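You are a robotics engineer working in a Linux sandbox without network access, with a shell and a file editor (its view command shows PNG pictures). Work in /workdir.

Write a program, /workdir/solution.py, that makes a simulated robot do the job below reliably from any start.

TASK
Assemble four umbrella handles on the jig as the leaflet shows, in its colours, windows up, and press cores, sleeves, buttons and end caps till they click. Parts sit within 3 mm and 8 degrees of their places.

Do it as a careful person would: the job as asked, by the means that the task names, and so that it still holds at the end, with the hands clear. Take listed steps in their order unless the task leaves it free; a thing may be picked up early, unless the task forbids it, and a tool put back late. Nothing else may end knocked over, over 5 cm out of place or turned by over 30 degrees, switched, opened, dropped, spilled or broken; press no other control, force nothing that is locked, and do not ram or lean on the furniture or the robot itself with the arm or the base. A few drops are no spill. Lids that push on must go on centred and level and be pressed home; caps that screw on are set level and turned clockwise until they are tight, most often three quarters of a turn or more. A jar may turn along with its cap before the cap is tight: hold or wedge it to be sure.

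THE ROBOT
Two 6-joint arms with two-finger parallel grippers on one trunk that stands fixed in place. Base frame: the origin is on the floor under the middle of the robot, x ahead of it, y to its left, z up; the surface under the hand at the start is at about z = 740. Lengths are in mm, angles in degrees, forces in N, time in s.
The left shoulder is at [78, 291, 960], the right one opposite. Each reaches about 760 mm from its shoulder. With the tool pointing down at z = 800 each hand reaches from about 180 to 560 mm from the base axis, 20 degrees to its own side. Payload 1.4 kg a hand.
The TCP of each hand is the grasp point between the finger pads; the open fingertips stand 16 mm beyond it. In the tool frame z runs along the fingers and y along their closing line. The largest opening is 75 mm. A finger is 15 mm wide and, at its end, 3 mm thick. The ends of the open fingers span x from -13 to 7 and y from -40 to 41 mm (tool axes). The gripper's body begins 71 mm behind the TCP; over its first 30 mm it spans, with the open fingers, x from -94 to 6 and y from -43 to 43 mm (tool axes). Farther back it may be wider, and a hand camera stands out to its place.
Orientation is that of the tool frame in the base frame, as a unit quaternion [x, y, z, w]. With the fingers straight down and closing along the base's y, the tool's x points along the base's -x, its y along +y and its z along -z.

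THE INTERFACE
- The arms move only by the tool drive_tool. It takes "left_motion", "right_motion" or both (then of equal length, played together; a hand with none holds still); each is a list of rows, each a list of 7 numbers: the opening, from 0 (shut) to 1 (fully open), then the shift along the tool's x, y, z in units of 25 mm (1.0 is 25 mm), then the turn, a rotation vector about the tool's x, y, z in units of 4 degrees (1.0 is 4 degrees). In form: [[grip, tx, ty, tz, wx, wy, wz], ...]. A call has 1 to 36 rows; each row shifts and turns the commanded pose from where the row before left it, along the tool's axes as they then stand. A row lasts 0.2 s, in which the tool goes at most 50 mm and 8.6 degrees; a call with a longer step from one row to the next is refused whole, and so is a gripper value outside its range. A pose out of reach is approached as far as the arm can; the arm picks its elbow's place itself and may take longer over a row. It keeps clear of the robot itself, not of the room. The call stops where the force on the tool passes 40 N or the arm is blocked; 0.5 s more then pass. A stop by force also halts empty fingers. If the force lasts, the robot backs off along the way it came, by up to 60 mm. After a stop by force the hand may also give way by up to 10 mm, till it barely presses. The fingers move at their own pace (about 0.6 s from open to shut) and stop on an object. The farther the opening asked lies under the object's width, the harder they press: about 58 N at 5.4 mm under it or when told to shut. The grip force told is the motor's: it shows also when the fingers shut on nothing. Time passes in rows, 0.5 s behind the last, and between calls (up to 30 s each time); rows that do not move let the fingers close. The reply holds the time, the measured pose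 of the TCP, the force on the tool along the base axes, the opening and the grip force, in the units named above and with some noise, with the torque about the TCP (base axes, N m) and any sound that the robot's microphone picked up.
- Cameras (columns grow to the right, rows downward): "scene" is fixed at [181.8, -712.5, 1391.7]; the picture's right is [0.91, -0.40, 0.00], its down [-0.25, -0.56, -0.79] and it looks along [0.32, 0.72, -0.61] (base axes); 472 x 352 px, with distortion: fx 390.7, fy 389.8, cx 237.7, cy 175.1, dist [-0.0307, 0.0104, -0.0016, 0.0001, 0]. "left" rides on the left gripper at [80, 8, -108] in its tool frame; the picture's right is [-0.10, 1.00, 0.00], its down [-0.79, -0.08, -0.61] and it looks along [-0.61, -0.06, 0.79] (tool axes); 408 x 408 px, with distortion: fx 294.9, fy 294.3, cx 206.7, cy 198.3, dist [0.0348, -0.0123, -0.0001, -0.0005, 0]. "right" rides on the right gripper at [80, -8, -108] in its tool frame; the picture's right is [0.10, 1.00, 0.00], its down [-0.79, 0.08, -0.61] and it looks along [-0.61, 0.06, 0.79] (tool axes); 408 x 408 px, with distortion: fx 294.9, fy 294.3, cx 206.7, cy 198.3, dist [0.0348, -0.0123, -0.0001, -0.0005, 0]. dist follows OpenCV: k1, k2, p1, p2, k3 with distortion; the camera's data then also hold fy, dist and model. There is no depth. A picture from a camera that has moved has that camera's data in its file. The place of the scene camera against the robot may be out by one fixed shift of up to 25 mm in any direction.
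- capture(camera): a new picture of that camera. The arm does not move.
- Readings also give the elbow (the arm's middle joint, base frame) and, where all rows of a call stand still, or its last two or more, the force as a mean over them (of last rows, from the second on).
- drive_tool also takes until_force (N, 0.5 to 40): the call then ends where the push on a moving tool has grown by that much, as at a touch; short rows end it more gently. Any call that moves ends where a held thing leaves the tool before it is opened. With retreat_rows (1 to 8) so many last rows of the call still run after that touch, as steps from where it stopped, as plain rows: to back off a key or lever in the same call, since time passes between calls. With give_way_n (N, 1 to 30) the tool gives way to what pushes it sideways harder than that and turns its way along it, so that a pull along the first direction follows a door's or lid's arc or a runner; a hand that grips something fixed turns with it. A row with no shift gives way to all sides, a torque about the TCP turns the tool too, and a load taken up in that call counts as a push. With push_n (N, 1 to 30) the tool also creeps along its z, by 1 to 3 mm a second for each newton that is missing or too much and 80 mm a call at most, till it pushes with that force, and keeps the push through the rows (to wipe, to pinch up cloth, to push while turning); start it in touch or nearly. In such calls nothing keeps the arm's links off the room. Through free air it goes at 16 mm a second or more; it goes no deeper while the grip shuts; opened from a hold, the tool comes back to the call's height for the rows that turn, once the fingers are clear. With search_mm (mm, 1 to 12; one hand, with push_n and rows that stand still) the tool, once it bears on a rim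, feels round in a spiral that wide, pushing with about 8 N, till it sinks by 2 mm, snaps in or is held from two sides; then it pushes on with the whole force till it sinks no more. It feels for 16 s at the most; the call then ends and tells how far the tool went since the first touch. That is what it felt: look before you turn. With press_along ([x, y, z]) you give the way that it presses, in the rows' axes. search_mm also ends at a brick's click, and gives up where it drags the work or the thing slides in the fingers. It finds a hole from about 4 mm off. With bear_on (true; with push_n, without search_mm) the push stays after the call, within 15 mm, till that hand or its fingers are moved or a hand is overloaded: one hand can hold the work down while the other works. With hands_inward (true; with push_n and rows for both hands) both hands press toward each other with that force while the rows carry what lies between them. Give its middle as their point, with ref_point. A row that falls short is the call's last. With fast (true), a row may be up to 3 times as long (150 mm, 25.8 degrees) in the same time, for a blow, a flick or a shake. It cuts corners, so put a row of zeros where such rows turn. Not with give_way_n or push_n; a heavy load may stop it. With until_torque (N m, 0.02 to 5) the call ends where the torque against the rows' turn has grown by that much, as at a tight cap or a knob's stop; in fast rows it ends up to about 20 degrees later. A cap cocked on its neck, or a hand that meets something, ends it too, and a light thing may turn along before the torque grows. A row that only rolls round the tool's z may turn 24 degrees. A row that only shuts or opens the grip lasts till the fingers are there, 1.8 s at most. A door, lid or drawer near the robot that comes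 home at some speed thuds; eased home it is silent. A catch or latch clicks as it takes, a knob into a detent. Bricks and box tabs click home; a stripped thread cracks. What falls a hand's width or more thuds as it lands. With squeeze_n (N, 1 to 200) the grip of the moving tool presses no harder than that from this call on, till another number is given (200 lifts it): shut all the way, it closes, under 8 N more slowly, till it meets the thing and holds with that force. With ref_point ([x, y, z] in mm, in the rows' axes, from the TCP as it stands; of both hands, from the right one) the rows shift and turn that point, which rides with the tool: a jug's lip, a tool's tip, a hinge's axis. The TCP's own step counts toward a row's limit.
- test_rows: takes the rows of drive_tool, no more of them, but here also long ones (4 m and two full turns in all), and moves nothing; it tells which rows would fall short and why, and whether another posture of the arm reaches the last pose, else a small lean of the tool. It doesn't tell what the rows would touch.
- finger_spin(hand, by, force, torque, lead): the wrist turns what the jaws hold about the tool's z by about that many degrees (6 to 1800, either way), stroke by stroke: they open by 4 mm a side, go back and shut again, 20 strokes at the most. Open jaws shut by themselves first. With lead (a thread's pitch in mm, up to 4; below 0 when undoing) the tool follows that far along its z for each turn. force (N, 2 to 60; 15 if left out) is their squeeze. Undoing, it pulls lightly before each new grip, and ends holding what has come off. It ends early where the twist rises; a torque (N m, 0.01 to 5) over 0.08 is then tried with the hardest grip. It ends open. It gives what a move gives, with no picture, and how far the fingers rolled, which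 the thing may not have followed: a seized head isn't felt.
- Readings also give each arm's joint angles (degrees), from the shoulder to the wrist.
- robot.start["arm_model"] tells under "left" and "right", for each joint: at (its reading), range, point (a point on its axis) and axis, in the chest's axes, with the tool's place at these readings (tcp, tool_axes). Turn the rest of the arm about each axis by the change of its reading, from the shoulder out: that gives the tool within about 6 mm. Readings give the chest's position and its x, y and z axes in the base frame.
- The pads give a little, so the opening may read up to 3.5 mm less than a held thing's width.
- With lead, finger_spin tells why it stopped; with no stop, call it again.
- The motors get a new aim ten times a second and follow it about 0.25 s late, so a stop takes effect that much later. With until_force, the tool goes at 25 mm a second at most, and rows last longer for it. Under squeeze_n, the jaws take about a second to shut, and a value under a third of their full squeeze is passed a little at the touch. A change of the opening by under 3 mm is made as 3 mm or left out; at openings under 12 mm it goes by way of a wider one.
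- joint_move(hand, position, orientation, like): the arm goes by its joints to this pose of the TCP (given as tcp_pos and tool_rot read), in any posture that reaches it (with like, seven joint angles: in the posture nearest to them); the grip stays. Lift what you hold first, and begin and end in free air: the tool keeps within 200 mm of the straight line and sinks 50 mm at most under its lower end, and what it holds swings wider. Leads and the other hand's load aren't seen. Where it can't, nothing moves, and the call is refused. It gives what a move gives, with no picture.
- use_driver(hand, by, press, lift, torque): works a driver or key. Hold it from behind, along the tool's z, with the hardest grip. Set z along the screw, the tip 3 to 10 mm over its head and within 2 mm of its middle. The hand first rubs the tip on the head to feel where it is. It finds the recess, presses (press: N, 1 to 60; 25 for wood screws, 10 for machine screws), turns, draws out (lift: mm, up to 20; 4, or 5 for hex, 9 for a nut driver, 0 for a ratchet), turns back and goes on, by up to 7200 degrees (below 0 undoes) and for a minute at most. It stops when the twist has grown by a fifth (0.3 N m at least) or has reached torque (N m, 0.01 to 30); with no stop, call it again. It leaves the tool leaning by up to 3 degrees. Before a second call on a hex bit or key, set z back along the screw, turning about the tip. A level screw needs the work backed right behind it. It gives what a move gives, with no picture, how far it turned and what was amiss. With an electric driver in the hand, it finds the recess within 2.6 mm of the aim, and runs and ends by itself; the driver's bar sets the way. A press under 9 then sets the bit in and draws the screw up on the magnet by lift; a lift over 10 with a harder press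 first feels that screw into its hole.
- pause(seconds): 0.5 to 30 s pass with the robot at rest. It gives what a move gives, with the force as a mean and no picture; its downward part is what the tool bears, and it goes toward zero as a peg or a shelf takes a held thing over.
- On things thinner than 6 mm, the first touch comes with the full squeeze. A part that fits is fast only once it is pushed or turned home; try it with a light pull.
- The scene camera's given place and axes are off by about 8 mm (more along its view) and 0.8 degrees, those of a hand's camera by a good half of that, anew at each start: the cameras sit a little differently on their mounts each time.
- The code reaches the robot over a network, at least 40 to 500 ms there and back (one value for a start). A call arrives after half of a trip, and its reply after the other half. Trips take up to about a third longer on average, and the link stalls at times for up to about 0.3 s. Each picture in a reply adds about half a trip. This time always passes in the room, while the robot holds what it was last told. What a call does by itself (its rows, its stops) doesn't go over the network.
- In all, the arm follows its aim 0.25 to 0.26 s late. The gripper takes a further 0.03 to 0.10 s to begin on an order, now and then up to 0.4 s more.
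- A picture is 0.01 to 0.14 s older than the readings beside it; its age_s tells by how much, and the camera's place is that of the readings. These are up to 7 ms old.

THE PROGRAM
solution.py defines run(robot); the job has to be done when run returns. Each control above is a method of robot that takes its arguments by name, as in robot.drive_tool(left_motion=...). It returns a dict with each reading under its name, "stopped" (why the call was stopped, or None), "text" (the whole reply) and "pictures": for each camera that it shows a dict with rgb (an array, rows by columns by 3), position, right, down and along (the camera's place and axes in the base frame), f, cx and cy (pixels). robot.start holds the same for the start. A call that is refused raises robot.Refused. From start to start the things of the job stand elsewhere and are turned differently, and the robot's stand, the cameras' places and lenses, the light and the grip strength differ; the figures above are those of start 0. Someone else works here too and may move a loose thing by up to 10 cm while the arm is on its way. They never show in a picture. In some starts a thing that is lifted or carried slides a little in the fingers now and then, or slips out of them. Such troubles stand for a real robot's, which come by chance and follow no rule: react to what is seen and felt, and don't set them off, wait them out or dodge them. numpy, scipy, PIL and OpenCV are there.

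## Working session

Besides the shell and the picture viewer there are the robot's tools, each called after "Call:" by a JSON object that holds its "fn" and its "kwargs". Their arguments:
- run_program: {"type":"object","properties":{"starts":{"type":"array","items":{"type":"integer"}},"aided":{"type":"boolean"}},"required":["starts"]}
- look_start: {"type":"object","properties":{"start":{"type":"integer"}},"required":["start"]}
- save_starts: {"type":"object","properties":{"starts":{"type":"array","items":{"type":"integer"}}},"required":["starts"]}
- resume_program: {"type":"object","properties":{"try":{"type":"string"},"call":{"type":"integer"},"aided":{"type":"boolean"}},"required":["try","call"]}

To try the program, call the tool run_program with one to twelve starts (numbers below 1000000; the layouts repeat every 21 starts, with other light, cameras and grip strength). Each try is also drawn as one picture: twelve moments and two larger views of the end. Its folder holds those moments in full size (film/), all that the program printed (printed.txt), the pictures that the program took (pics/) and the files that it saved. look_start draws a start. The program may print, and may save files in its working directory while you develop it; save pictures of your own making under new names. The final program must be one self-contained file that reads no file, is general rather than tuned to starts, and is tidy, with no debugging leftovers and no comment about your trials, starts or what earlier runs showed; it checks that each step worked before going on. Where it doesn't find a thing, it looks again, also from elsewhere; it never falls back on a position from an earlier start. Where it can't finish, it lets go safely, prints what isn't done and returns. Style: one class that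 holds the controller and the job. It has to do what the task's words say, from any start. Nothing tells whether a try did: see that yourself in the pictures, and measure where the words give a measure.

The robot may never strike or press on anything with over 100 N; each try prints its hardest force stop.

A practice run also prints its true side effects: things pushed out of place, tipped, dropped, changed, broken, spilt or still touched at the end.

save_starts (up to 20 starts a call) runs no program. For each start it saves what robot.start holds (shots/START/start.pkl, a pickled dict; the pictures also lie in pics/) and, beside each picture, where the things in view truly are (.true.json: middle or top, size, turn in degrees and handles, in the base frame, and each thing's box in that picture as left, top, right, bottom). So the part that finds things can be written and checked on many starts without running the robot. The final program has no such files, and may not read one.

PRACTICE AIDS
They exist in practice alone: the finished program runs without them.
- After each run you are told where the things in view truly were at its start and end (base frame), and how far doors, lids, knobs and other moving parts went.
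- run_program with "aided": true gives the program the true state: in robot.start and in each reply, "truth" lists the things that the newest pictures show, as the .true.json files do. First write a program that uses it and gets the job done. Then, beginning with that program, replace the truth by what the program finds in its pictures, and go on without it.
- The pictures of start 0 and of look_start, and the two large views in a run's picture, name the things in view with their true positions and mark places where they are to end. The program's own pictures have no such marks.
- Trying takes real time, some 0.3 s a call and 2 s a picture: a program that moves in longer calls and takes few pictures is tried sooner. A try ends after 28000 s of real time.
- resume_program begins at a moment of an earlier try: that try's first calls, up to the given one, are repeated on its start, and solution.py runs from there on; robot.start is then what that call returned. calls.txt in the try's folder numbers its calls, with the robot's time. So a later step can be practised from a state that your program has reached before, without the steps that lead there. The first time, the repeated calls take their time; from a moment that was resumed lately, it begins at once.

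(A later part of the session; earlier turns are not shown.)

```bash
cd /workdir && cat src/c_models.py src/d_job.py
```

```text
# ---------------------------------------------------------------------------------- the things

TABLE, PEG_HEIGHT, PITCH = 740., 781.8, 80.
PEGS = PITCH * np.array([1.5, .5, -.5, -1.5])
SLEEVES = ('black', 'blue', 'pink', 'teal')
BUTTONS = ('red', 'white', 'black', 'yellow')


def finger_shape(gap):
    """The fingers' edges, and the hand as it hides things from its camera, in the tool's frame."""
    edges, solids = [], [block(-94, 7, -48, 48, -100, -64), block(-94, 7, -gap / 2 - 33, gap / 2 + 33, -72, -63.5)]
    for side in (-1, 1):
        def corners(*points):
            return [(x, side * (gap / 2 + y), z) for x, y, z in points]
        edges.append(path(corners((5.85, 2.83, 15.7), (6.05, 7.45, -11.17), (6.2, 17.88, -36.47)), step=2))
        edges.append(line(*corners((5.8, .1, 15.76), (5.8, 1.7, 15.76)), step=.5))
        if gap > 40:
            edges.append(path(corners((4, 0, 15.9), (-5, 0, 15.9), (-17.24, .04, 2.5), (-28.97, .8, -10.6),
                                      (-43.2, 1.8, -26.2))))
        for cuts in (((16, -5, 2.8), (-11, -29.5, 7.5)), ((-11, -29.5, 7.5), (-56, -78, 28), (-64, -94, 28))):
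            solids.append(np.array(corners(*[(x, y, z) for z, back, thick in cuts for x in (back, 6) for y in (0, thick)])))
    return shape(edges, solids)


def jig_shape(half=159.49, thick=17.33, top=13.95, plate=-33.85, front=-74.15, lx=9.20, lh=5.77, lw=13.72, ih=3.54, iw=4.87,
              collar=8.94, cl=13.95, pin=4.88, pl=24.31, er=3.65, sy=149.54, s1=-64.00, s2=-12.82, sr=4.28):
    edges = [line((x, -half, z), (x, half, z), step=7, weight=weight)
             for x, z, weight in ((0, top, .5), (thick, top, .5), (front, plate, .5), (0, plate, .2))]
    solids = [block(0, thick, -half, half, plate, top), block(front, thick, -half, half, plate - 8, plate)]
    for side in (-1, 1):
        y = side * half
        edges.append(path([(thick, y, top), (0, y, top), (0, y, plate), (front, y, plate)], step=4))
        for x in (s1, s2):
            screw = arc(plate, sr, side * sy, x, count=10, weight=.5)
            edges.append(screw[:, [2, 1, 0, 5, 4, 3, 6, 7]])
    for y in PEGS:
        edges += [rectangle(lx - lh, lx + lh, y - lw, y + lw, top), rectangle(lx - ih, lx + ih, y - iw, y + iw, top),
                  flanks((-cl, y, 0), (0, y, 0), collar, step=3.3), flanks((-pl, y, 0), (-cl, y, 0), pin, step=3.3),
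                  arc(-cl, collar, y, count=14, weight=.5), arc(-pl, er, y, count=8, weight=.5)]
        solids += [drum(-cl, 0, collar, y), drum(-pl, -cl, pin, y)]
    return shape(edges, solids)


def core_shape(front=26.46, back=-1.96, radius=16.76, stem=5.68, tail=-26.46, flat=11.81, f0=2.45, f1=21.36, fw=12.64, s0=7.84, s1=16.07,
               sw=12.35, rim=16.37, brim=16.66):
    edges = [flanks((back, 0, 0), (front - 1, 0, 0), radius, step=2), flanks((tail, 0, 0), (back, 0, 0), stem, step=2),
             arc(front, rim), arc(back, brim), arc(tail, stem, start=-80, end=80, count=7, weight=.6),
             rectangle(s0, s1, -sw, sw, flat, step=2, weight=.7), rectangle(f0, f1, -fw, fw, flat, step=2, weight=.4)]
    body = drum(f0, f1, radius)
    body[:, 2] = np.minimum(body[:, 2], flat)
    return shape(edges, [body, drum(back, f0, radius), drum(f1, front, rim), drum(tail, back, stem)])


def sleeve_shape(front=42., back=-35.6, radius=18.85, rim=19.45, brim=19.15, boss=8.55, tail=-42., w0=17.25, w1=35.5, ww=6.8,
                 bulge=19.75):
    angle, sill = np.degrees(np.arcsin(ww / radius)), np.sqrt(radius ** 2 - ww ** 2)
    edges = [flanks((back + 2, 0, 0), (front - 1, 0, 0), bulge, step=3.5), arc(front, rim), arc(back, brim, weight=.6),
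             arc(tail, boss, count=20, weight=.6), flanks((tail, 0, 0), (back, 0, 0), boss, weight=.6)]
    edges += [arc(x, radius, start=-.7 * angle, end=.7 * angle, count=8) for x in (w0, w1)]
    edges += [line((w0 + 2, y, sill), (w1 - 2, y, sill), step=1.3) for y in (-ww, ww)]
    return shape(edges, [drum(back, front, brim), drum(tail, back, boss)])


def cap_shape(front=6.5, back=-5.8, radius=20., rim=19.8, brim=19.):
    edges = [flanks((back + 1, 0, 0), (front, 0, 0), radius, step=1.5), arc(front, rim, count=48), arc(back, brim, count=48)]
    return shape(edges, [np.vstack([drum(front, front, rim), drum(back, back, brim)])])


def rounded_square(half, low, high, lower, upper):
    """Corners (y, z) of a square whose lower and upper corners are rounded."""
    corners = []
    for y, z, radius, start in ((half, high, upper, 0), (half, low, lower, 90), (-half, low, lower, 180), (-half, high, upper, 270)):
        centre = np.array([y, z]) - radius * np.sign([y, z])
        corners += [centre + radius * np.array([np.sin(a), np.cos(a)]) for a in np.radians(start + np.arange(4) * 30)]
    return np.array(corners + corners[:1])


def catch_shape(thick=3.27, half=11.3, low=-12.86, high=11.8, lower=8.38, upper=5.94, ih=7.56, il=-9.58, iu=8.72, ir=4.92, hx=8.63, hy=6.32,
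                top=11.34, under=9.97, rib=12.7):
    outer, inner = rounded_square(half, low, high, lower, upper), rounded_square(ih, il, iu, ir, 2)
    edges = [path([(x, y, z) for y, z in ring[:-1]], step=2.2, weight=weight)
             for x in (-thick, thick) for ring, weight in ((outer, 1), (inner, .6))]
    edges += [line((-hx, y, rib), (hx, y, rib), step=1.8) for y in (-hy, hy)] + [rectangle(-hx, hx, -hy, hy, under, step=1.8, weight=.7)]
    edges += [line((x, 1.8 - hy, top), (x, hy - 1.8, top), step=1.3, weight=.7) for x in (-hx, hx)]
    solids = [np.array([(x, y, z) for x in (-thick, thick) for y, z in (*outer[i:i + 3], *inner[i:i + 3])]) for i in range(0, 16, 2)]
    return shape(edges, solids + [block(-hx, hx, -hy, hy, under, top)])


def button_shape(hx=8.16, hy=5.58, hz=4.15, radius=1.4):
    inner = np.array([hx, hy, hz]) - radius
    corners = block(*np.c_[-inner, inner].ravel())
    edges = [flanks(a, b, radius, step=1.3) for a, b in product(corners, corners) if (a < b).sum() == (a != b).sum() == 1]
    box = inner + .8 * radius
    return shape(edges, [block(*np.c_[-box, box].ravel())])


def hand_points(gap):
    """Points on the hand's skin, in the tool's frame: fingers, body, wrist and camera."""
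    points = []
    for z, back, thick in ((16, -5, 2.8), (12, -9, 3.5), (7, -13.5, 4.4), (1, -18.5, 5.4), (-7, -26, 6.8), (-16, -34, 9.5),
                           (-26, -43, 13.7), (-38, -57, 18.5), (-54, -78, 23)):
        for x in np.linspace(back, 6.2, 3 if z > 10 else 5):
            points += [(x, side * (gap / 2 + y), z) for side in (-1, 1) for y in (0, thick)]
    points += product((-94, -69, -44, -19, 7), (-46, -23, 0, 23, 46), (-68,))
    points += product((-94, -44, 7), (-46, 46), (-101,))
    points += product((-80, -8), (-32, 0, 32), (-135, -175))
    points += [(x, y, z) for x, z in ((62, -86), (96, -112), (112, -136), (35, -112)) for y in (-32, -11, 11, 32)]
    return np.array(points, float)


def round_grasps(stations, width, best_pitch, depth=7):
    """Grasps across a round part; rows of (pose, width, cost, whether it can go on the jig so)."""
    for x, lean, pitch, flip in product(stations, range(-180, 180, 10), range(-24, 61, 6), (0, 180)):
        pose = shift(x) @ turn('x', lean) @ turn('z', flip) @ turn('y', -pitch) @ DOWN @ shift(.45 * (16 - depth) - .5, 0, -depth)
        yield pose, width, ((pitch - best_pitch) / 22) ** 2 + abs(x - stations[0]) / 8, abs(lean) <= 30 and not flip


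def pinch(rotation, point):
    """The tool's pose that puts the middle of the fingertips' lower edge at a point, and no corner below it."""
    slope = np.clip(-rotation[2, 0] / .35, -1, 1)
    position = point - apply(rotation, (.5 + 2.5 * slope, 0, 15 - 1.5 * abs(slope)))
    position[2] = point[2] - apply(rotation, [(-5, 0, 16), (6, 0, 16)])[:, 2].min()
    return shift(*position) @ rotation


def small_grasps(level, sides):
    """Grasps of a catch or button: across y from above for the jig, and across any of the sides to move it."""
    for pitch in range(-20, 56, 5):
        yield pinch(turn('y', -pitch) @ DOWN, np.array([0, 0, level])), sides[0][1], ((pitch - 10) / 25) ** 2, True
    for (rotation, width, centre), angle, flip, bite in product(sides, range(-180, 180, 6), (0, 180), (6, 3.5, 1)):
        pose = shift(*centre) @ rotation @ turn('z', flip) @ turn('y', -angle) @ DOWN @ shift(-.5, 0, bite - 16)
        yield pose, width, (6 - bite) ** 2 / 10, False


def kind(name, model, grasps, seat, **facts):
    """A kind of part.

    It goes to its seat (from the peg's root) along `way`, nose first.  It is clear of its mate
    `clear` before the seat, meets it `entry` before the seat and is let go `short` before it.
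    """
    poses, widths, costs, final = map(np.array, zip(*grasps))
    return Record(name=name, shape=model, grasps=poses, widths=widths, costs=costs, final=final, seat=np.array(seat), **facts)


def part_kinds():
    """The kinds of parts in the leaflet's order, with the turns that leave each alike and the ways it can lie."""
    same, half = np.eye(4), turn('z', 180)
    pushed = dict(way=np.array([1., 0, 0]), round=True, short=0., contrast=(1., 1.), tolerance=(2, .5, .5, 2, 1.5, 1.5))
    dropped = dict(way=np.array([0., 0, -1]), round=False, aside=(0, 0))
    kinds = [
        kind('core', core_shape(), round_grasps((9,), 33.2, 30), (-41.8, 0, 0), nose=26.5, clear=20, entry=9, play=(1.2, 1.2),
             aside=(0, .5),
             symmetries=[same], rests=[shift(z=16.8)], **pushed),
        kind('catch', catch_shape(), small_grasps(-1., [(same, 22.5, (0, 0, 0)), (turn('z', 90), 17, (0, 0, 10))]),
             (-29.85, 0, 4.2), nose=13, clear=32, entry=20.2, short=10.5, play=(.75, 2), tolerance=(.4, .9, 1.5, 3, 2, 1.5),
             contrast=(.7, 2.5), symmetries=[same, half],
             rests=[shift(z=13), shift(z=6.2) @ turn('y', 77), shift(z=11.3) @ turn('x', 90)], **dropped),
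        kind('sleeve', sleeve_shape(), round_grasps((-4,), 39.3, 14), (-55.6, 0, 0), nose=42, clear=62, entry=30.2, play=(1.2, 1.2),
             aside=(0, 1),
             symmetries=[same], rests=[shift(z=19.8)], **pushed),
        kind('button', button_shape(), small_grasps(-.3, [(same, 11.2, (0, 0, 0)), (turn('z', 90), 16.3, (0, 0, 0)),
                                                          (turn('x', 90), 8.4, (0, 0, 0))]),
             (-29.85, 0, 20), nose=4.2, clear=16, entry=3.6, short=0., play=(1, 1), tolerance=(.5, .5, 1.2, 3, 3, 1.5),
             contrast=(.6, 3), symmetries=[same, half, turn('x', 180), turn('y', 180)],
             rests=[shift(z=4.2), shift(z=5.6) @ turn('x', 90), shift(z=8.2) @ turn('y', 90)], **dropped),
        kind('cap', cap_shape(), round_grasps((-.5,), 40, 30), (-97.8, 0, 0), nose=6.5, clear=20, entry=6.5, play=(1.1, 1.1),
             aside=(0, .75),
             symmetries=[turn('x', roll) for roll in range(-30, 31, 10)], rests=[shift(z=20)], **pushed)]
    return {entry.name: entry for entry in kinds}
# ---------------------------------------------------------------------------------- the robot

HANDS = ('left', 'right')
STIFFNESS = np.array([80., 80, 80, 10, 10, 10])                     # N m per radian
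FRICTION = np.array([[.42, 1.3, .65, .65, .7, .6], [-.42, -1.4, -1.2, -.85, -.6, -.55]])   # degrees of lag, each way
STEP_LAG = np.array([[.2, .98, .48, .3, .41, .32], [-.2, -1.25, -.85, -.48, -.34, -.28]])  # the same after a small step
STEP_GAIN = np.array([.33, .4, .17, .2, .18, .17])                  # more lag for each degree of a step
KICK = np.array([.1, .4, .3, .5, .5, .5])                           # the brief extra lead that frees a joint
FLEX = np.array([.3, .1, .07, .08, .15, .13])                       # the share of a lag that the motors don't read
SLACK = np.array([.14, .07, .1, .15, .15, .15])                     # what no calibration foretells, in degrees
SLACK_TRAVEL = np.array([.8, 8, 8, 8, 4, 4])                        # the travel that renews it
SCATTER = np.array([.06, .14, .18, .13, .09, .09])                  # by how much a small step misses
MOST_LAG = 27.5                                                     # beyond this the arm counts as blocked
MOST_FORCE = 35.
SAFE_HEIGHT = 826.
TRUNK_EDGE = np.array([161., 834])                                  # x and z of the upper front edge of the robot's stand
OFFSET, PLAY, BASE, TOOL = (slice(6 * i, 6 * i + 6) for i in range(4))
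JIG = slice(48, 54)
JIG_GUESS = shift(500, 70, PEG_HEIGHT)


def base_of(hand):
    return shift(60, 300 if hand == 'left' else -300, 920)


def tool_at(hand, x, y, z, pitch=0., roll=0., yaw=None):
    """A tool pose that leans `pitch` from straight down, outward from the arm's base unless `yaw` is given."""
    if yaw is None:
        yaw = np.degrees(np.arctan2(y - base_of(hand)[1, 3], x - base_of(hand)[0, 3]))
    return shift(x, y, z) @ turn('z', yaw) @ turn('y', -pitch) @ DOWN @ turn('z', roll)


def around(hand, radius, bearing, height, pitch=0.):
    """A tool pose by its distance from the arm's base and its bearing toward the arm's own side."""
    side, angle = 1 if hand == 'left' else -1, np.radians(bearing)
    return tool_at(hand, 60 + radius * np.cos(angle), side * (300 + radius * np.sin(angle)), height, pitch)


def flex(lag):
    return (FLEX - .04) * np.clip(lag, 1.1 * FRICTION[1], 1.1 * FRICTION[0]) + .04 * lag


def sag(joints):
    return np.multiply.outer(.75 * np.sin(np.radians(joints[..., 1:4].sum(-1))), np.eye(6)[3])


class Assembler:
    """The controller of both arms, and the job."""

    def __init__(self, robot):
        self.robot, self.clicks = robot, 0
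        self.errors, self.doubt = np.zeros(54), np.zeros((54, 54))
        self.doubt[JIG, JIG] = spread([50, 80, .5], [.05, .05, 8])
        self.work, self.kinds, self.things, self.fixtures, self.arms = jig_shape(), part_kinds(), [], [], {}
        for index, hand in enumerate(HANDS):
            self.arms[hand] = Record(span=slice(24 * index, 24 * index + 24), opening=75., step_lag=STEP_LAG.copy(),
                                     table=np.float32([5.14, .08, .21]), held=None, grip=None, adrift=True,
                                     joints=np.delete(robot.start[hand + '_joint angles'], 2))
            self.doubt[self.arms[hand].span, self.arms[hand].span] = self.first_doubt(hand)
        self.read(robot.start)
        for hand, arm in self.arms.items():
            arm.command = arm.joints.copy()
            arm.mount = inv(forward(hand, arm.joints)[0]) @ self.camera_reading(robot.start['pictures'][hand])
            arm.camera = arm.mount

    # ------------------------------------------------------------------------------ where the hands truly are

    @staticmethod
    def first_doubt(hand):
        """The covariance of an arm's errors: they turn the tool much more than they shift it."""
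        doubt = np.diag(np.r_[.5, .6, .7, 2.5, 2, 3, SLACK, 4, 4, 3, .25, .25, .01, .7, .5, 1.2, .25, .3, .2] ** 2)
        pose, jacobian = forward(hand, np.array([20., 35, 80, 60, 90, 20]))
        mix = np.eye(24)
        mix[12:15, 3] = -pose[:3, :3] @ jacobian[:3, 3]
        return mix @ doubt @ mix.T

    def tool(self, hand, sensitivity=False):
        """The tool's true pose, as far as it is known; also its twist for each of the arm's errors, if asked."""
        arm = self.arms[hand]
        errors = self.errors[arm.span]
        links = arm.joints + errors[OFFSET] + errors[PLAY] + sag(arm.joints) - flex(arm.command - arm.joints)
        pose, jacobian = forward(hand, links)
        pose = base_of(hand) @ twist(errors[BASE]) @ inv(base_of(hand)) @ pose @ twist(errors[TOOL])
        if sensitivity:
            return pose, np.c_[jacobian, jacobian, adjoint(inv(pose) @ base_of(hand)), np.eye(6)]
        return pose

    def angles(self, hand, poses):
        """The angles that the motors would read, but for their flex, at true tool poses; and the room to the limits."""
        errors = self.errors[self.arms[hand].span]
        base = base_of(hand) @ twist(errors[BASE]) @ inv(base_of(hand))
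        links, room = inverse(hand, inv(base) @ poses @ inv(twist(errors[TOOL])))
        return links - errors[OFFSET] - errors[PLAY] - sag(links), room

    @property
    def jig(self):
        return JIG_GUESS @ twist(self.errors[JIG])

    def note_joints(self, hand, joints):
        arm = self.arms[hand]
        keep = np.ones(len(self.errors))
        keep[arm.span][PLAY] = np.exp(-np.maximum(np.abs(joints - arm.joints) - .08, 0) / SLACK_TRAVEL)
        fresh = np.zeros(len(self.errors))
        fresh[arm.span][PLAY] = SLACK ** 2
        self.errors *= keep
        self.doubt = self.doubt * np.outer(keep, keep) + np.diag(fresh * (1 - keep ** 2))
        arm.joints = joints

    def listen(self, reply):
        self.clicks += 'snap' in str(reply.get('heard'))
        return reply

    def read(self, reply):
        self.reply = self.listen(reply)
        for hand, arm in self.arms.items():
            joints = np.delete(reply[hand + '_joint angles'], 2)
            pose, jacobian = forward(hand, joints)
            miss = apply(inv(pose), reply[hand + '_tcp_pos'])
            joints += jacobian[:3].T @ np.linalg.solve(jacobian[:3] @ jacobian[:3].T + 2 * np.eye(3), miss)
            self.note_joints(hand, joints)
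            arm.gap = reply[hand + '_finger_gap']
        return reply

    # ------------------------------------------------------------------------------ looking

    @staticmethod
    def camera_reading(picture):
        axes = np.c_[picture['right'], picture['down'], picture['along']]
        return frame(Rotation.from_matrix(axes).as_matrix(), picture['position'])

    def look(self, hand):
        """A new picture from a hand's camera, with what is needed to place it later."""
        arm = self.arms[hand]
        picture = self.listen(self.robot.capture(camera=hand))['pictures'][hand]
        self.note_joints(hand, inverse(hand, self.camera_reading(picture) @ inv(arm.mount))[0])
        view = prepare(picture, arm.table)
        view.hand, view.joints, view.command, view.gap = hand, arm.joints, arm.command, arm.gap
        self.place_view(view)
        return view

    def place_view(self, view):
        arm = self.arms[view.hand]
        now = arm.joints, arm.command
        arm.joints, arm.command = view.joints, view.command
        tool, view.sensitivity = self.tool(view.hand, True)
        arm.joints, arm.command = now
        view.pose = tool @ arm.camera
        view.blockers = finger_shape(view.gap).planes @ arm.camera

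    def calibrate_camera(self, hand, views):
        """Finds where the camera sits on its hand from the fingers in its pictures."""
        arm, fingers = self.arms[hand], finger_shape(views[0].gap)
        nominal = inv(arm.mount)
        doubt = adjoint(arm.mount) @ spread([3, 3, 5.5], .35) @ adjoint(arm.mount).T
        views = [sharpen(prepare(view.lens, arm.table)) for view in views]
        pose = max((fit(view, fingers, nominal, doubt * 3, reach=24, start=shift(z=depth) @ nominal)
                    for view in views[:3] for depth in (-9, -3, 3, 9)), key=lambda result: result.support).pose
        for _ in range(2):
            results = [fit(view, fingers, pose, spread(3, 1), widths=(1.4, 1)) for view in views]
            information = sum(result.information for result in results) * 4 / len(views)
            pull = sum(result.information @ untwist(inv(pose) @ result.pose) for result in results) * 4 / len(views)
            pose = pose @ twist(np.linalg.solve(information + inv(doubt), pull + inv(doubt) @ untwist(inv(pose) @ nominal)))
        arm.camera = inv(pose)

    def balance_colours(self, hand, views):
        """Takes the commonest pale yellow on the table's plane for the table's tone in this camera."""
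        grid, tones = np.array(list(product(range(230, 640, 12), range(-450, 560, 12), [TABLE]))), []
        for view in views:
            points = apply(inv(view.pose), grid)
            pixels = project(view.lens, points)
            seen = (points[:, 2] > 50) & (pixels > 0).all(1) & (pixels < view.rgb.shape[0]).all(1)
            tones.append(sample(view.tone, pixels[None])[0][seen])
        tones = np.vstack(tones)
        tones = tones[(tones[:, 0] > -.4) & (norm(tones[:, 1:], axis=1) < .15)]
        middle = np.median(tones, axis=0)
        for _ in range(4):
            middle = np.median(tones[norm(tones[:, 1:] - middle[1:], axis=1) < .05], axis=0)
        self.arms[hand].table += middle
        for view in views:
            vars(view).update(vars(prepare(view.lens, self.arms[hand].table)))
            self.place_view(view)

    def find_jig(self, view):
        """Looks for the jig by the coloured labels on its wall; tells whether it was found."""
        self.note_joints(view.hand, view.joints)
        self.place_view(view)
        pose, slopes = self.expect_jig(view)
        doubt = slopes @ self.doubt @ slopes.T + spread(.5, .2)
        free = ~cover(view, [apply(inv(self.arms[view.hand].camera), s) for s in finger_shape(view.gap).solids[2:]], 2)
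        marks = []
        for y, colour, area in zip(PEGS, ('red', 'blue', 'pink', 'teal'), (60, 200, 200, 200)):
            for blob in blobs(view, painted(view.tone, colour) & free, PEG_HEIGHT + 14):
                if .3 < blob.area / area < 2 and np.abs(blob.place - apply(self.jig, (0, y, 0))).max() < 170:
                    marks.append(((9.2, y, 14), blob.pixel, blob.place))
        pairs = [(a, b) for a, b in product(marks, marks)
                 if a[0][1] > b[0][1] and norm((a[2] - b[2]) / (a[0][1] - b[0][1]) - (0, 1, 0)) < .4]
        best, sharp = None, sharpen(view)
        for group in sorted(pairs, key=lambda pair: pair[1][0][1] - pair[0][0][1])[:8] + [(mark,) for mark in marks[:6]]:
            points, pixels = (np.array([mark[i] for mark in group]) for i in (0, 1))
            for roll in (0, -4, 4):
                start = pin(view, pose @ turn('x', roll), doubt, points, pixels)
                result = fit(sharp, self.work, pose, 2 * doubt, reach=5, widths=(5, 4, 3, 2, 1.4, 1, 1), start=start)
                if result.support > 80 and (best is None or result.quality > best.quality):
                    best = result
            if best and best.quality > .72:
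                break
        self.last = best
        if best is None or best.quality < .58:
            return False
        self.learn(view, best)
        return True

    def expect_jig(self, view):
        """Where the jig should be in a view, and how that depends on the errors."""
        pose = inv(view.pose) @ self.jig
        slopes = np.zeros((6, len(self.errors)))
        slopes[:, self.arms[view.hand].span] = -adjoint(inv(self.arms[view.hand].camera @ pose)) @ view.sensitivity
        slopes[:, JIG] = np.eye(6)
        return pose, slopes

    def learn(self, view, result):
        """Corrects the arm's errors and the jig's place by a fit of the jig."""
        pose, slopes = self.expect_jig(view)
        noise = inv(result.information + 1e-4 * np.eye(6)) + spread(.1, .03)
        gain = self.doubt @ slopes.T @ inv(slopes @ self.doubt @ slopes.T + noise)
        self.errors = self.errors + gain @ untwist(inv(pose) @ result.pose)
        self.doubt = self.doubt - gain @ slopes @ self.doubt
        self.doubt = (self.doubt + self.doubt.T) / 2
        self.place_view(view)

    def sight_jig(self, view, blockers=None):
        """Measures the jig in a view and learns from it; tells whether that worked."""
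        pose, slopes = self.expect_jig(view)
        doubt = slopes @ self.doubt @ slopes.T * 3 + spread(.3, .1)
        edges = visible(view, pose, self.work, blockers)[0]
        if len(edges) < 60:
            return False
        jacobian = outline(view, pose, edges)[2]
        reach = min(40., 1.5 * np.sqrt(np.percentile(np.einsum('ij,jk,ik->i', jacobian, doubt, jacobian), 80)))
        result = fit(sharpen(view), self.work, pose, doubt, blockers, reach, (5, 4, 3, 2, 1.4, 1) if reach > 12 else (2.5, 2, 1.4, 1))
        self.last = result
        if result.quality < (.55 if reach > 12 else .4):
            return False
        self.learn(view, result)
        return True

    # ------------------------------------------------------------------------------ motors

    def rows(self, hand, commands):
        """The rows of drive_tool that take an arm's command through (joint angles, pace) pairs."""
        arm, rows = self.arms[hand], []
        pose = forward(hand, arm.command)[0]
        for goal, pace in commands:
            for count in range(1, 200):
                poses = [pose] + [forward(hand, q)[0] for q in np.linspace(arm.command, goal, count + 1)[1:]]
                steps = np.array([untwist(inv(a) @ b) for a, b in zip(poses, poses[1:])]) / [25, 25, 25, 4, 4, 4]
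                if norm(steps.reshape(-1, 3), axis=1).max() < 1.95 * pace:
                    break
            rows += [[arm.opening / 75, *step] for step in steps.tolist()]
            pose, arm.command = poses[-1], np.array(goal)
        return rows

    def drive(self, commands, rest=0, **options):
        """Plays joint commands, given for each hand that moves; tells why it stopped, if it did."""
        rows = {hand: self.rows(hand, goals) for hand, goals in commands.items()}
        count = max(map(len, rows.values())) + rest
        for hand in rows:
            rows[hand] += [[self.arms[hand].opening / 75] + [0.] * 6] * (count - len(rows[hand]))
        for first in range(0, count, 36):
            motions = {hand + '_motion': rows[hand][first:first + 36] for hand in rows}
            reply = self.read(self.robot.drive_tool(**motions, **options))
            if reply['stopped'] or 'out of reach' in reply['text']:
                for hand in rows:
                    self.arms[hand].command, self.arms[hand].adrift = self.arms[hand].joints.copy(), True
                return reply['stopped'] or 'out of reach'
        return None

    def take_command(self, hand, joints):
        """Goes to joint angles in free air, which also makes them the known command."""
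        arm, pose = self.arms[hand], forward(hand, joints)[0]
        quaternion = Rotation.from_matrix(pose[:3, :3]).as_quat()
        reply = self.read(self.robot.joint_move(hand=hand, position=pose[:3, 3].tolist(), orientation=quaternion.tolist()))
        arm.adrift = bool(reply['stopped'])
        arm.command = arm.joints.copy() if arm.adrift else np.array(joints)
```

```bash
cd /workdir && cat src/e_move.py src/f_plan.py src/g_handle.py
```

```text
    def links(self, hand):
        arm = self.arms[hand]
        return arm.joints - flex(arm.command - arm.joints)

    def strain(self, hand, joints, force):
        """How far the commands have to lead the joints for the tool to push with a force (base axes)."""
        pose, jacobian = forward(hand, joints)
        return np.degrees(np.degrees(jacobian[:3].T @ pose[:3, :3].T @ force) / 1000 / STIFFNESS)

    def steer(self, hand, goals, pace=1., share=1., **options):
        """Takes the links through joint angles: each command leads by the friction of the way its joint goes."""
        now, commands = self.links(hand), []
        lead = np.clip(self.arms[hand].command - now, *FRICTION[::-1])
        for goal in goals:
            moves = np.abs(goal - now) > .04
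            lag = FRICTION.mean(0) + share * np.sign(goal - now) * (FRICTION[0] - FRICTION.mean(0))
            fresh = np.where(moves, lag + flex(lag), lead)
            if pace < .5 and np.abs(fresh - lead).max() > .4:
                commands.append((now + .85 * fresh + .15 * lead, 1.))
            now, lead = np.where(moves, goal, now), fresh
            commands.append((now + lead, pace))
        return self.drive({hand: commands}, 1, **options)

    def step(self, hand, steps):
        """Turns some links by a little, and learns how much lead that took."""
        arm, start, way = self.arms[hand], self.links(hand), np.sign(steps)
        lag = base = np.where(way > 0, *arm.step_lag)
        for _ in range(2):
            lag = base + STEP_GAIN * np.clip(start + steps + flex(lag) - arm.joints, -1, 1)
        lag = np.where(way == 0, np.clip(arm.command - arm.joints, *(.9 * STEP_LAG[::-1])), lag)
        command = start + steps + flex(lag) + lag
        if self.drive({hand: [(command + way * KICK, 1.), (command, 1.)]}):
            raise RuntimeError('the arm met something on its way')
        short = start + steps - self.links(hand)
        arm.step_lag = np.clip(arm.step_lag + .4 * short * (way * [[1], [-1]] > 0), STEP_LAG - .35, STEP_LAG + .35)

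    def route(self, hand, poses, step=12.):
        """The joint angles along straight lines from where the tool is through these poses."""
        points = [self.tool(hand)]
        for goal in poses:
            start = points[-1]
            way = untwist(inv(start) @ goal)
            count = int(max(norm(way[:3]), 3 * norm(way[3:])) / step) + 1
            points += [start @ twist(way * (i + 1) / count) for i in range(count)]
        goals, room = self.angles(hand, np.array(points[1:]))
        if room.min() < -8:
            raise RuntimeError('a pose is out of reach')
        return goals

    def move(self, hand, poses, pace=1., **options):
        """Moves the tool along straight lines through free air."""
        if self.steer(hand, self.route(hand, poses, max(45 * pace, 6)), pace, share=.9 if pace < .5 else .6, **options):
            raise RuntimeError('the arm met something on its way')

    def lowest(self, hand, pose):
        arm = self.arms[hand]
        points = [hand_points(arm.gap)] + ([apply(arm.grip, solid) for solid in arm.held.kind.shape.solids] if arm.held else [])
        return apply(pose, np.vstack(points))[:, 2].min()

    def above(self, hand, pose):
        """The pose raised over everything on the table, and drawn in as far as the arm's reach asks."""
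        pose = shift(z=max(0, SAFE_HEIGHT - self.lowest(hand, pose))) @ pose
        inward = unit((base_of(hand) - pose)[:3, 3] * (1, 1, 0))
        poses = np.array([shift(*inward * length) @ pose for length in range(0, 61, 5)])
        return poses[np.argmax(np.minimum(self.angles(hand, poses)[1], 0))]

    def travel(self, hand, goal):
        """Goes to a pose over the top of everything on the table."""
        up, over = self.above(hand, self.tool(hand)), self.above(hand, goal)
        ends = self.angles(hand, np.array([up, over]))[0]
        poses = [up] * int(up[2, 3] > self.tool(hand)[2, 3] + 3)
        if self.arms[hand].adrift:
            self.move(hand, [up], .5)
            self.take_command(hand, ends[0])
            poses = []
        count = int(np.abs(ends[1] - ends[0]).max() / 7) + 1
        for part in np.arange(1, count) / count:
            pose = up @ inv(forward(hand, ends[0])[0]) @ forward(hand, ends[0] + part * (ends[1] - ends[0]))[0]
            pose[2, 3] += max(up[2, 3] + part * (over[2, 3] - up[2, 3]) - pose[2, 3], SAFE_HEIGHT - self.lowest(hand, pose))
            poses.append(pose)
        self.move(hand, poses + [over] + [goal] * int(over[2, 3] > goal[2, 3]))

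    def park(self, hand):
        if norm((self.tool(hand) - around(hand, 260, 25, 950))[:3, 3]) > 40:
            self.travel(hand, around(hand, 260, 25, 950))

    def settle(self, hand, goal, tolerance, point=np.eye(4), tries=6):
        """Brings a frame that rides with the tool to a goal, moving only the joints that help; gives the miss."""
        arm, tolerance = self.arms[hand], np.array(tolerance, float)
        for attempt in range(tries + 1):
            miss = untwist(inv(self.tool(hand) @ point) @ goal) / tolerance
            if norm(miss) < 1 or attempt == tries:
                return norm(miss)
            jacobian = adjoint(inv(point)) @ forward(hand, arm.joints)[1] / tolerance[:, None]
            options = []
            for chosen in np.array(list(product((0, 1), repeat=6))[1:]):
                slopes = jacobian * chosen
                steps = np.linalg.solve(slopes.T @ slopes + .05 * np.eye(6), slopes.T @ miss) * chosen
                options.append((norm(miss - slopes @ steps) ** 2 + .4 * norm(slopes * SCATTER) ** 2, steps))
            self.step(hand, min(options, key=lambda option: option[0])[1])

    def strongest(self, hand, joints, axes, slant):
        """The greatest push along the first of three axes, if it may slant by so much to spare the wrist."""
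        angles = np.radians(np.arange(0, 360, 15))
        ways = np.c_[np.ones(len(angles)), slant * np.sin(angles), slant * np.cos(angles)] @ axes
        forces = np.array([way * MOST_LAG / np.abs(self.strain(hand, joints, way)).max() for way in ways])
        force = forces[np.argmax(forces @ axes[0])]
        return force * min(1, MOST_FORCE / norm(force))

    def neutral(self, hand):
        """The command that holds the arm where it is, with no push."""
        return self.links(hand) + FRICTION.mean(0)

    def nudge(self, hand, axes, along, across):
        """Pushes lightly along the first of three axes while a side force goes round, so that an edge slips in."""
        joints = self.arms[hand].joints
        pose, jacobian = forward(hand, joints)
        steps = np.linalg.solve(jacobian, np.r_[axes[0] @ pose[:3, :3], 0, 0, 0])
        command = self.neutral(hand) + np.clip(steps / .05, -.8, .8) * (FRICTION[0] - FRICTION.mean(0)) * (STIFFNESS > 50)
        forces = [(along, across * np.sin(a), across * np.cos(a)) for a in np.radians(np.arange(0, 361, 45))] + [(along, 0, 0)]
        self.drive({hand: [(command + self.strain(hand, joints, force @ axes), .5) for force in forces]})

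    def press(self, hand, axes):
        """Pushes ever harder along the first of three axes till the part clicks; tells whether it did."""
        joints, start, command, clicks = self.arms[hand].joints, self.tool(hand), self.neutral(hand), self.clicks
        straight, *slanted = (self.strongest(hand, joints, axes, slant) for slant in (0, .1, .2, .3, .4))
        for force in [straight * size / norm(straight) for size in np.r_[3, np.arange(6, norm(straight), 2)]] + [straight] + slanted:
            stop = self.drive({hand: [(command + self.strain(hand, joints, force), .6)]})
            self.force = axes @ force
            if stop or self.clicks > clicks or norm(self.tool(hand)[:3, 3] - start[:3, 3]) > 10:
                break
        self.drive({hand: [(self.neutral(hand), 1.)]})
        return self.clicks > clicks

    def set_fingers(self, hand, opening, **options):
        self.arms[hand].opening = opening
        self.drive({hand: []}, 1, **options)
        return self.arms[hand].gap

    # ------------------------------------------------------------------------------ choosing grasps

    def seat(self, kind, slot, back=0.):
        return self.jig @ shift(y=PEGS[slot]) @ shift(*(kind.seat - back * kind.way))

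    def surroundings(self, skip=()):
        """Everything known to stand on the table, but the things to skip."""
        placed = [(thing.pose, thing.kind.shape) for thing in self.things
                  if thing.slot is None and not any(thing is other for other in skip)]
        return combine(placed + self.fixtures + [(self.jig, self.work)])

    @staticmethod
    def distance(points, scene):
        """How far points are from the table and from a scene's solids."""
        flat = points.reshape(-1, 3).astype(np.float32)
        gaps = flat[:, 2] - TABLE
        for planes, solid in zip(scene.planes.astype(np.float32), scene.solids):
            near = ((flat > solid.min(0) - 15) & (flat < solid.max(0) + 15)).all(1)
            gaps[near] = np.minimum(gaps[near], (flat[near] @ planes[:, :3].T + planes[:, 3]).max(1))
        return gaps.reshape(points.shape[:-1])

    def crowding(self, pose, opening, scene):
        """The cost of how near to other things the hand comes at a pose."""
        points = hand_points(opening)
        worst = (self.distance(apply(pose, points), scene) - np.minimum(.06 * (16 - points[:, 2]), 6)).min()
        return np.inf if worst < .2 else .25 * max(0, 3.5 - worst) ** 2

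    def awkwardness(self, hand, poses):
        """The cost of tool poses for an arm: near its limits, near the trunk, or leaning sideways."""
        room = np.minimum(self.angles(hand, poses)[1], self.angles(hand, shift(z=45) @ poses)[1] + 4)
        camera, body = poses @ (80, 0, -108, 1), poses @ (-38, 0, -53, 1)
        gaps = [norm(np.maximum(centre[..., [0, 2]] - TRUNK_EDGE, 0), axis=-1) - radius for centre, radius in ((camera, 29), (body, 77))]
        gap = np.min(gaps + [norm(camera[..., :2] - base_of(hand)[:2, 3], axis=-1) - 87], axis=0)
        cost = (np.maximum(14 - room, 0) / 8) ** 2 + (np.maximum(30 - gap, 0) / 10) ** 2 + (poses[..., 2, 1] / .33) ** 2
        low = np.minimum(poses[..., 2, :] @ (100, 0, -116, 1), poses[..., 2, :] @ (-94, 0, -68, 1)) < TABLE + 5
        return np.where((room < 1) | (gap < 8) | low | (poses[..., 2, 2] > -.4), np.inf, cost)

    def plan(self, thing, targets, extra=0., final=False, pose=None):
        """The cheapest way to take a thing to one of the target poses, or None."""
        kind, scene = thing.kind, self.surroundings([thing])
        numbers = np.flatnonzero(kind.final == final)
        options = []
        for hand, symmetry in product(HANDS, kind.symmetries):
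            start = (thing.pose if pose is None else pose) @ symmetry
            costs = kind.costs[numbers] + self.awkwardness(hand, start @ kind.grasps[numbers])
            usable = numbers[np.isfinite(costs)]
            costs = costs[np.isfinite(costs)] + self.awkwardness(hand, targets[:, None] @ kind.grasps[usable]) + np.reshape(extra, (-1, 1))
            for column, number in enumerate(usable):
                options += [Record(cost=costs[row, column], hand=hand, symmetry=symmetry, start=start, target=targets[row],
                                   grasp=kind.grasps[number], width=kind.widths[number])
                            for row in np.argsort(costs[:, column])[:2] if np.isfinite(costs[row, column])]
        best = None
        for option in sorted(options, key=lambda option: option.cost)[:600]:
            if best and option.cost > best.cost:
                break
            cost, option.opening = min((self.crowding(option.start @ option.grasp, option.width + play, scene) + (14 - play) / 5,
                                        option.width + play) for play in (14, 8))
            if np.isfinite(cost):
                raised = shift(z=4 if final else 0) @ option.target @ option.grasp
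                option.cost += cost + self.crowding(raised, option.width + 8, scene)
                if np.isfinite(option.cost) and (best is None or option.cost < best.cost):
                    best = option
        return best

    # ------------------------------------------------------------------------------ handling parts

    def blockers(self, view, skip):
        """The planes of the held part and of the loose things near the camera, in its frame."""
        arm, planes = self.arms[view.hand], [np.zeros((0, 20, 4))]
        for thing in self.things:
            if thing is not skip and thing.slot is None:
                pose = inv(arm.camera) @ arm.grip if thing is arm.held else inv(view.pose) @ thing.pose
                if norm(pose[:3, 3]) < 260:
                    planes.append(thing.kind.shape.planes @ inv(pose))
        return np.vstack(planes)

    def locate(self, thing, view):
        """Corrects a thing's pose by a view; gives the fit's quality."""
        guess, doubt = inv(view.pose) @ thing.pose, thing.doubt + spread(.7, .3)
        reach = min(30, 2.5 * np.sqrt(np.trace(doubt[:3, :3])) * view.lens['f'] / guess[2, 3])
        result = fit(sharpen(view, *thing.kind.contrast), thing.kind.shape, guess, doubt, self.blockers(view, thing), reach,
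                     (3, 2, 1.4, 1, 1))
        thing.pose, thing.doubt = view.pose @ result.pose, inv(inv(doubt) + result.information / 4)
        return result.quality

    def note_grip(self, hand, thing, grasp):
        """Works out how a part sits in the fingers that have just shut on it and squared it."""
        arm = self.arms[hand]
        grip = inv(self.tool(hand)) @ thing.pose
        if thing.kind.round:
            axis = grip[:3, 0]
            correction = np.cross(axis, unit(axis * (1, 0, 1)))
            turns = np.diag([.7, 1.5, .7]) ** 2 + 9 * np.outer(axis, axis)
        else:
            correction = np.cross(grip[:3, :3] @ grasp[:3, 1], (0, 1, 0))
            turns = np.diag([.8, 1.5, .8]) ** 2
        grip[:3, :3] = cv2.Rodrigues(correction)[0] @ grip[:3, :3]
        grip[1, 3] = inv(grasp)[1, 3]
        doubt, back = spread([1.2, .35, 1.2], 0), adjoint(frame(grip[:3, :3].T))
        doubt[3:, 3:] = turns
        arm.held, arm.grip, arm.first_grip, arm.grip_doubt = thing, grip, grip, back @ doubt @ back.T

    def check_grip(self, view):
        """Corrects where the held part sits in the fingers, also after a slide; gives the fit's quality."""
        arm = self.arms[view.hand]
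        kind, guess = arm.held.kind, inv(arm.camera) @ arm.first_grip
        view = sharpen(view, *kind.contrast)
        result = fit(view, kind.shape, guess, arm.grip_doubt, widths=(2.5, 2, 1.4, 1, 1), start=inv(arm.camera) @ arm.grip)
        slid = fit(view, kind.shape, guess, 16 * arm.grip_doubt, reach=16, widths=(4, 3, 2, 1.4, 1, 1))
        if slid.quality > result.quality + .1:
            result, arm.first_grip = slid, arm.camera @ slid.pose
        arm.grip = arm.camera @ result.pose
        return result.quality

    def pick(self, thing, plan):
        hand, arm = plan.hand, self.arms[plan.hand]
        thing.pose, thing.doubt = thing.pose @ plan.symmetry, adjoint(inv(plan.symmetry)) @ thing.doubt @ adjoint(inv(plan.symmetry)).T
        arm.opening = min(75, plan.width + 30)
        self.travel(hand, shift(z=55) @ thing.pose @ plan.grasp)
        self.locate(thing, self.look(hand))
        self.move(hand, [shift(z=26) @ thing.pose @ plan.grasp], .4)
        self.locate(thing, self.look(hand))
        arm.opening = plan.opening
        self.move(hand, [shift(z=2) @ thing.pose @ plan.grasp], .2)
        self.locate(thing, self.look(hand))
        self.settle(hand, thing.pose @ plan.grasp, (1.2, 1, .8, 2.5, 2.5, 2.5))
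        self.set_fingers(hand, 0)
        self.note_grip(hand, thing, plan.grasp)
        self.move(hand, [shift(z=35) @ self.tool(hand)], .3)
        self.check_grip(self.look(hand))

    def sight(self, hand):
        """Measures the held part and the jig in one picture."""
        view = self.look(hand)
        self.check_grip(view)
        return self.sight_jig(view, self.blockers(view, None))

    def offset(self, hand, slot):
        """How far the held part's nose is before its place at the seat, and how far to each side."""
        arm = self.arms[hand]
        kind = arm.held.kind
        nose = apply(inv(self.seat(kind, slot)) @ self.tool(hand) @ arm.grip, kind.way * kind.nose) - kind.way * kind.nose
        return -nose @ kind.way, nose[kind.way == 0]

    def aim(self, hand, slot, back, aside=(0, 0)):
        """The tool's pose that has the held part so far before its seat."""
        arm, place = self.arms[hand], np.zeros(3)
        place[arm.held.kind.way == 0] = aside
        return self.seat(arm.held.kind, slot, back) @ shift(*place) @ inv(arm.grip)

    def axes(self, kind):
        """The way a kind of part goes in, and the two directions across it."""
        return np.array([kind.way, *np.eye(3)[kind.way == 0]]) @ self.jig[:3, :3].T

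    def slide(self, hand, slot, goal):
        """Moves the tool slowly toward a pose; gives how far before its seat the held part then is."""
        if self.steer(hand, self.route(hand, [goal], 4), .1):
            raise RuntimeError('the arm met something on its way')
        return self.offset(hand, slot)[0]

    def enter(self, hand, slot):
        """Feels the held part into its mate, each time where that is likeliest after the misses so far."""
        arm = self.arms[hand]
        kind, axes = arm.held.kind, self.axes(arm.held.kind)
        grid = np.array(list(product(np.arange(-4, 4.1, .25), repeat=2)))
        belief = (1 + ((grid - kind.aside) ** 2).sum(1) / 2) ** -2.5

        def passes(aside):
            return 1 / (1 + (norm((grid - aside[..., None, :]) / kind.play, axis=-1) / .9) ** 6)

        nose, inside = shift(*kind.way * kind.nose), kind.entry - min(3.2, .6 * kind.entry)
        for attempt in range(16):
            aside = grid[np.argmax(passes(grid) @ belief)]
            self.move(hand, [self.aim(hand, slot, kind.entry + 3, aside)], .2)
            for _ in range(1 + (attempt == 0)):
                if attempt % 3 == 0:
                    self.sight(hand)
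                self.settle(hand, self.aim(hand, slot, kind.entry + 2, aside) @ arm.grip @ nose, kind.tolerance, arm.grip @ nose, 3)
            back, before = self.offset(hand, slot)
            if self.slide(hand, slot, shift(*axes[0] * (back - kind.entry + 5)) @ self.tool(hand)) < inside:
                return aside
            after = self.offset(hand, slot)[1]
            self.nudge(hand, axes, 2.2, 1.3)
            if self.offset(hand, slot)[0] < inside:
                return aside
            belief *= np.prod(1 - .55 * passes(np.array([(before + after) / 2, after, self.offset(hand, slot)[1]])), axis=0)
        raise RuntimeError('the %s does not go in' % kind.name)

    def advance(self, hand, slot, aside):
        """Slides the held part on as far as it goes; gives how far before its seat it then is."""
        kind, left, stalls = self.arms[hand].held.kind, self.offset(hand, slot)[0], 0
        while left > kind.short + 2.5 and stalls < 4:
            before = left
            left = self.slide(hand, slot, self.aim(hand, slot, max(left - 8, kind.short - 2), aside))
            if left > max(before - 2, kind.short + 2.5):
                self.nudge(hand, self.axes(kind), 2.5 + .5 * stalls, 1.5 + 1.5 * stalls)
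                left = self.offset(hand, slot)[0]
            stalls += left > before - 1.5
        return left

    def let_go(self, hand, play=9):
        arm = self.arms[hand]
        arm.held.pose, arm.held = self.tool(hand) @ arm.grip, None
        self.set_fingers(hand, arm.gap + play)

    def note_mounted(self, thing, slot):
        thing.slot = slot
        model = thing.kind.shape
        if thing.kind.name == 'catch':
            model = Record(**{**vars(model), 'edges': model.edges[:0]})
        self.work = combine([(np.eye(4), self.work), (shift(y=PEGS[slot]) @ shift(*thing.kind.seat), model)])
```

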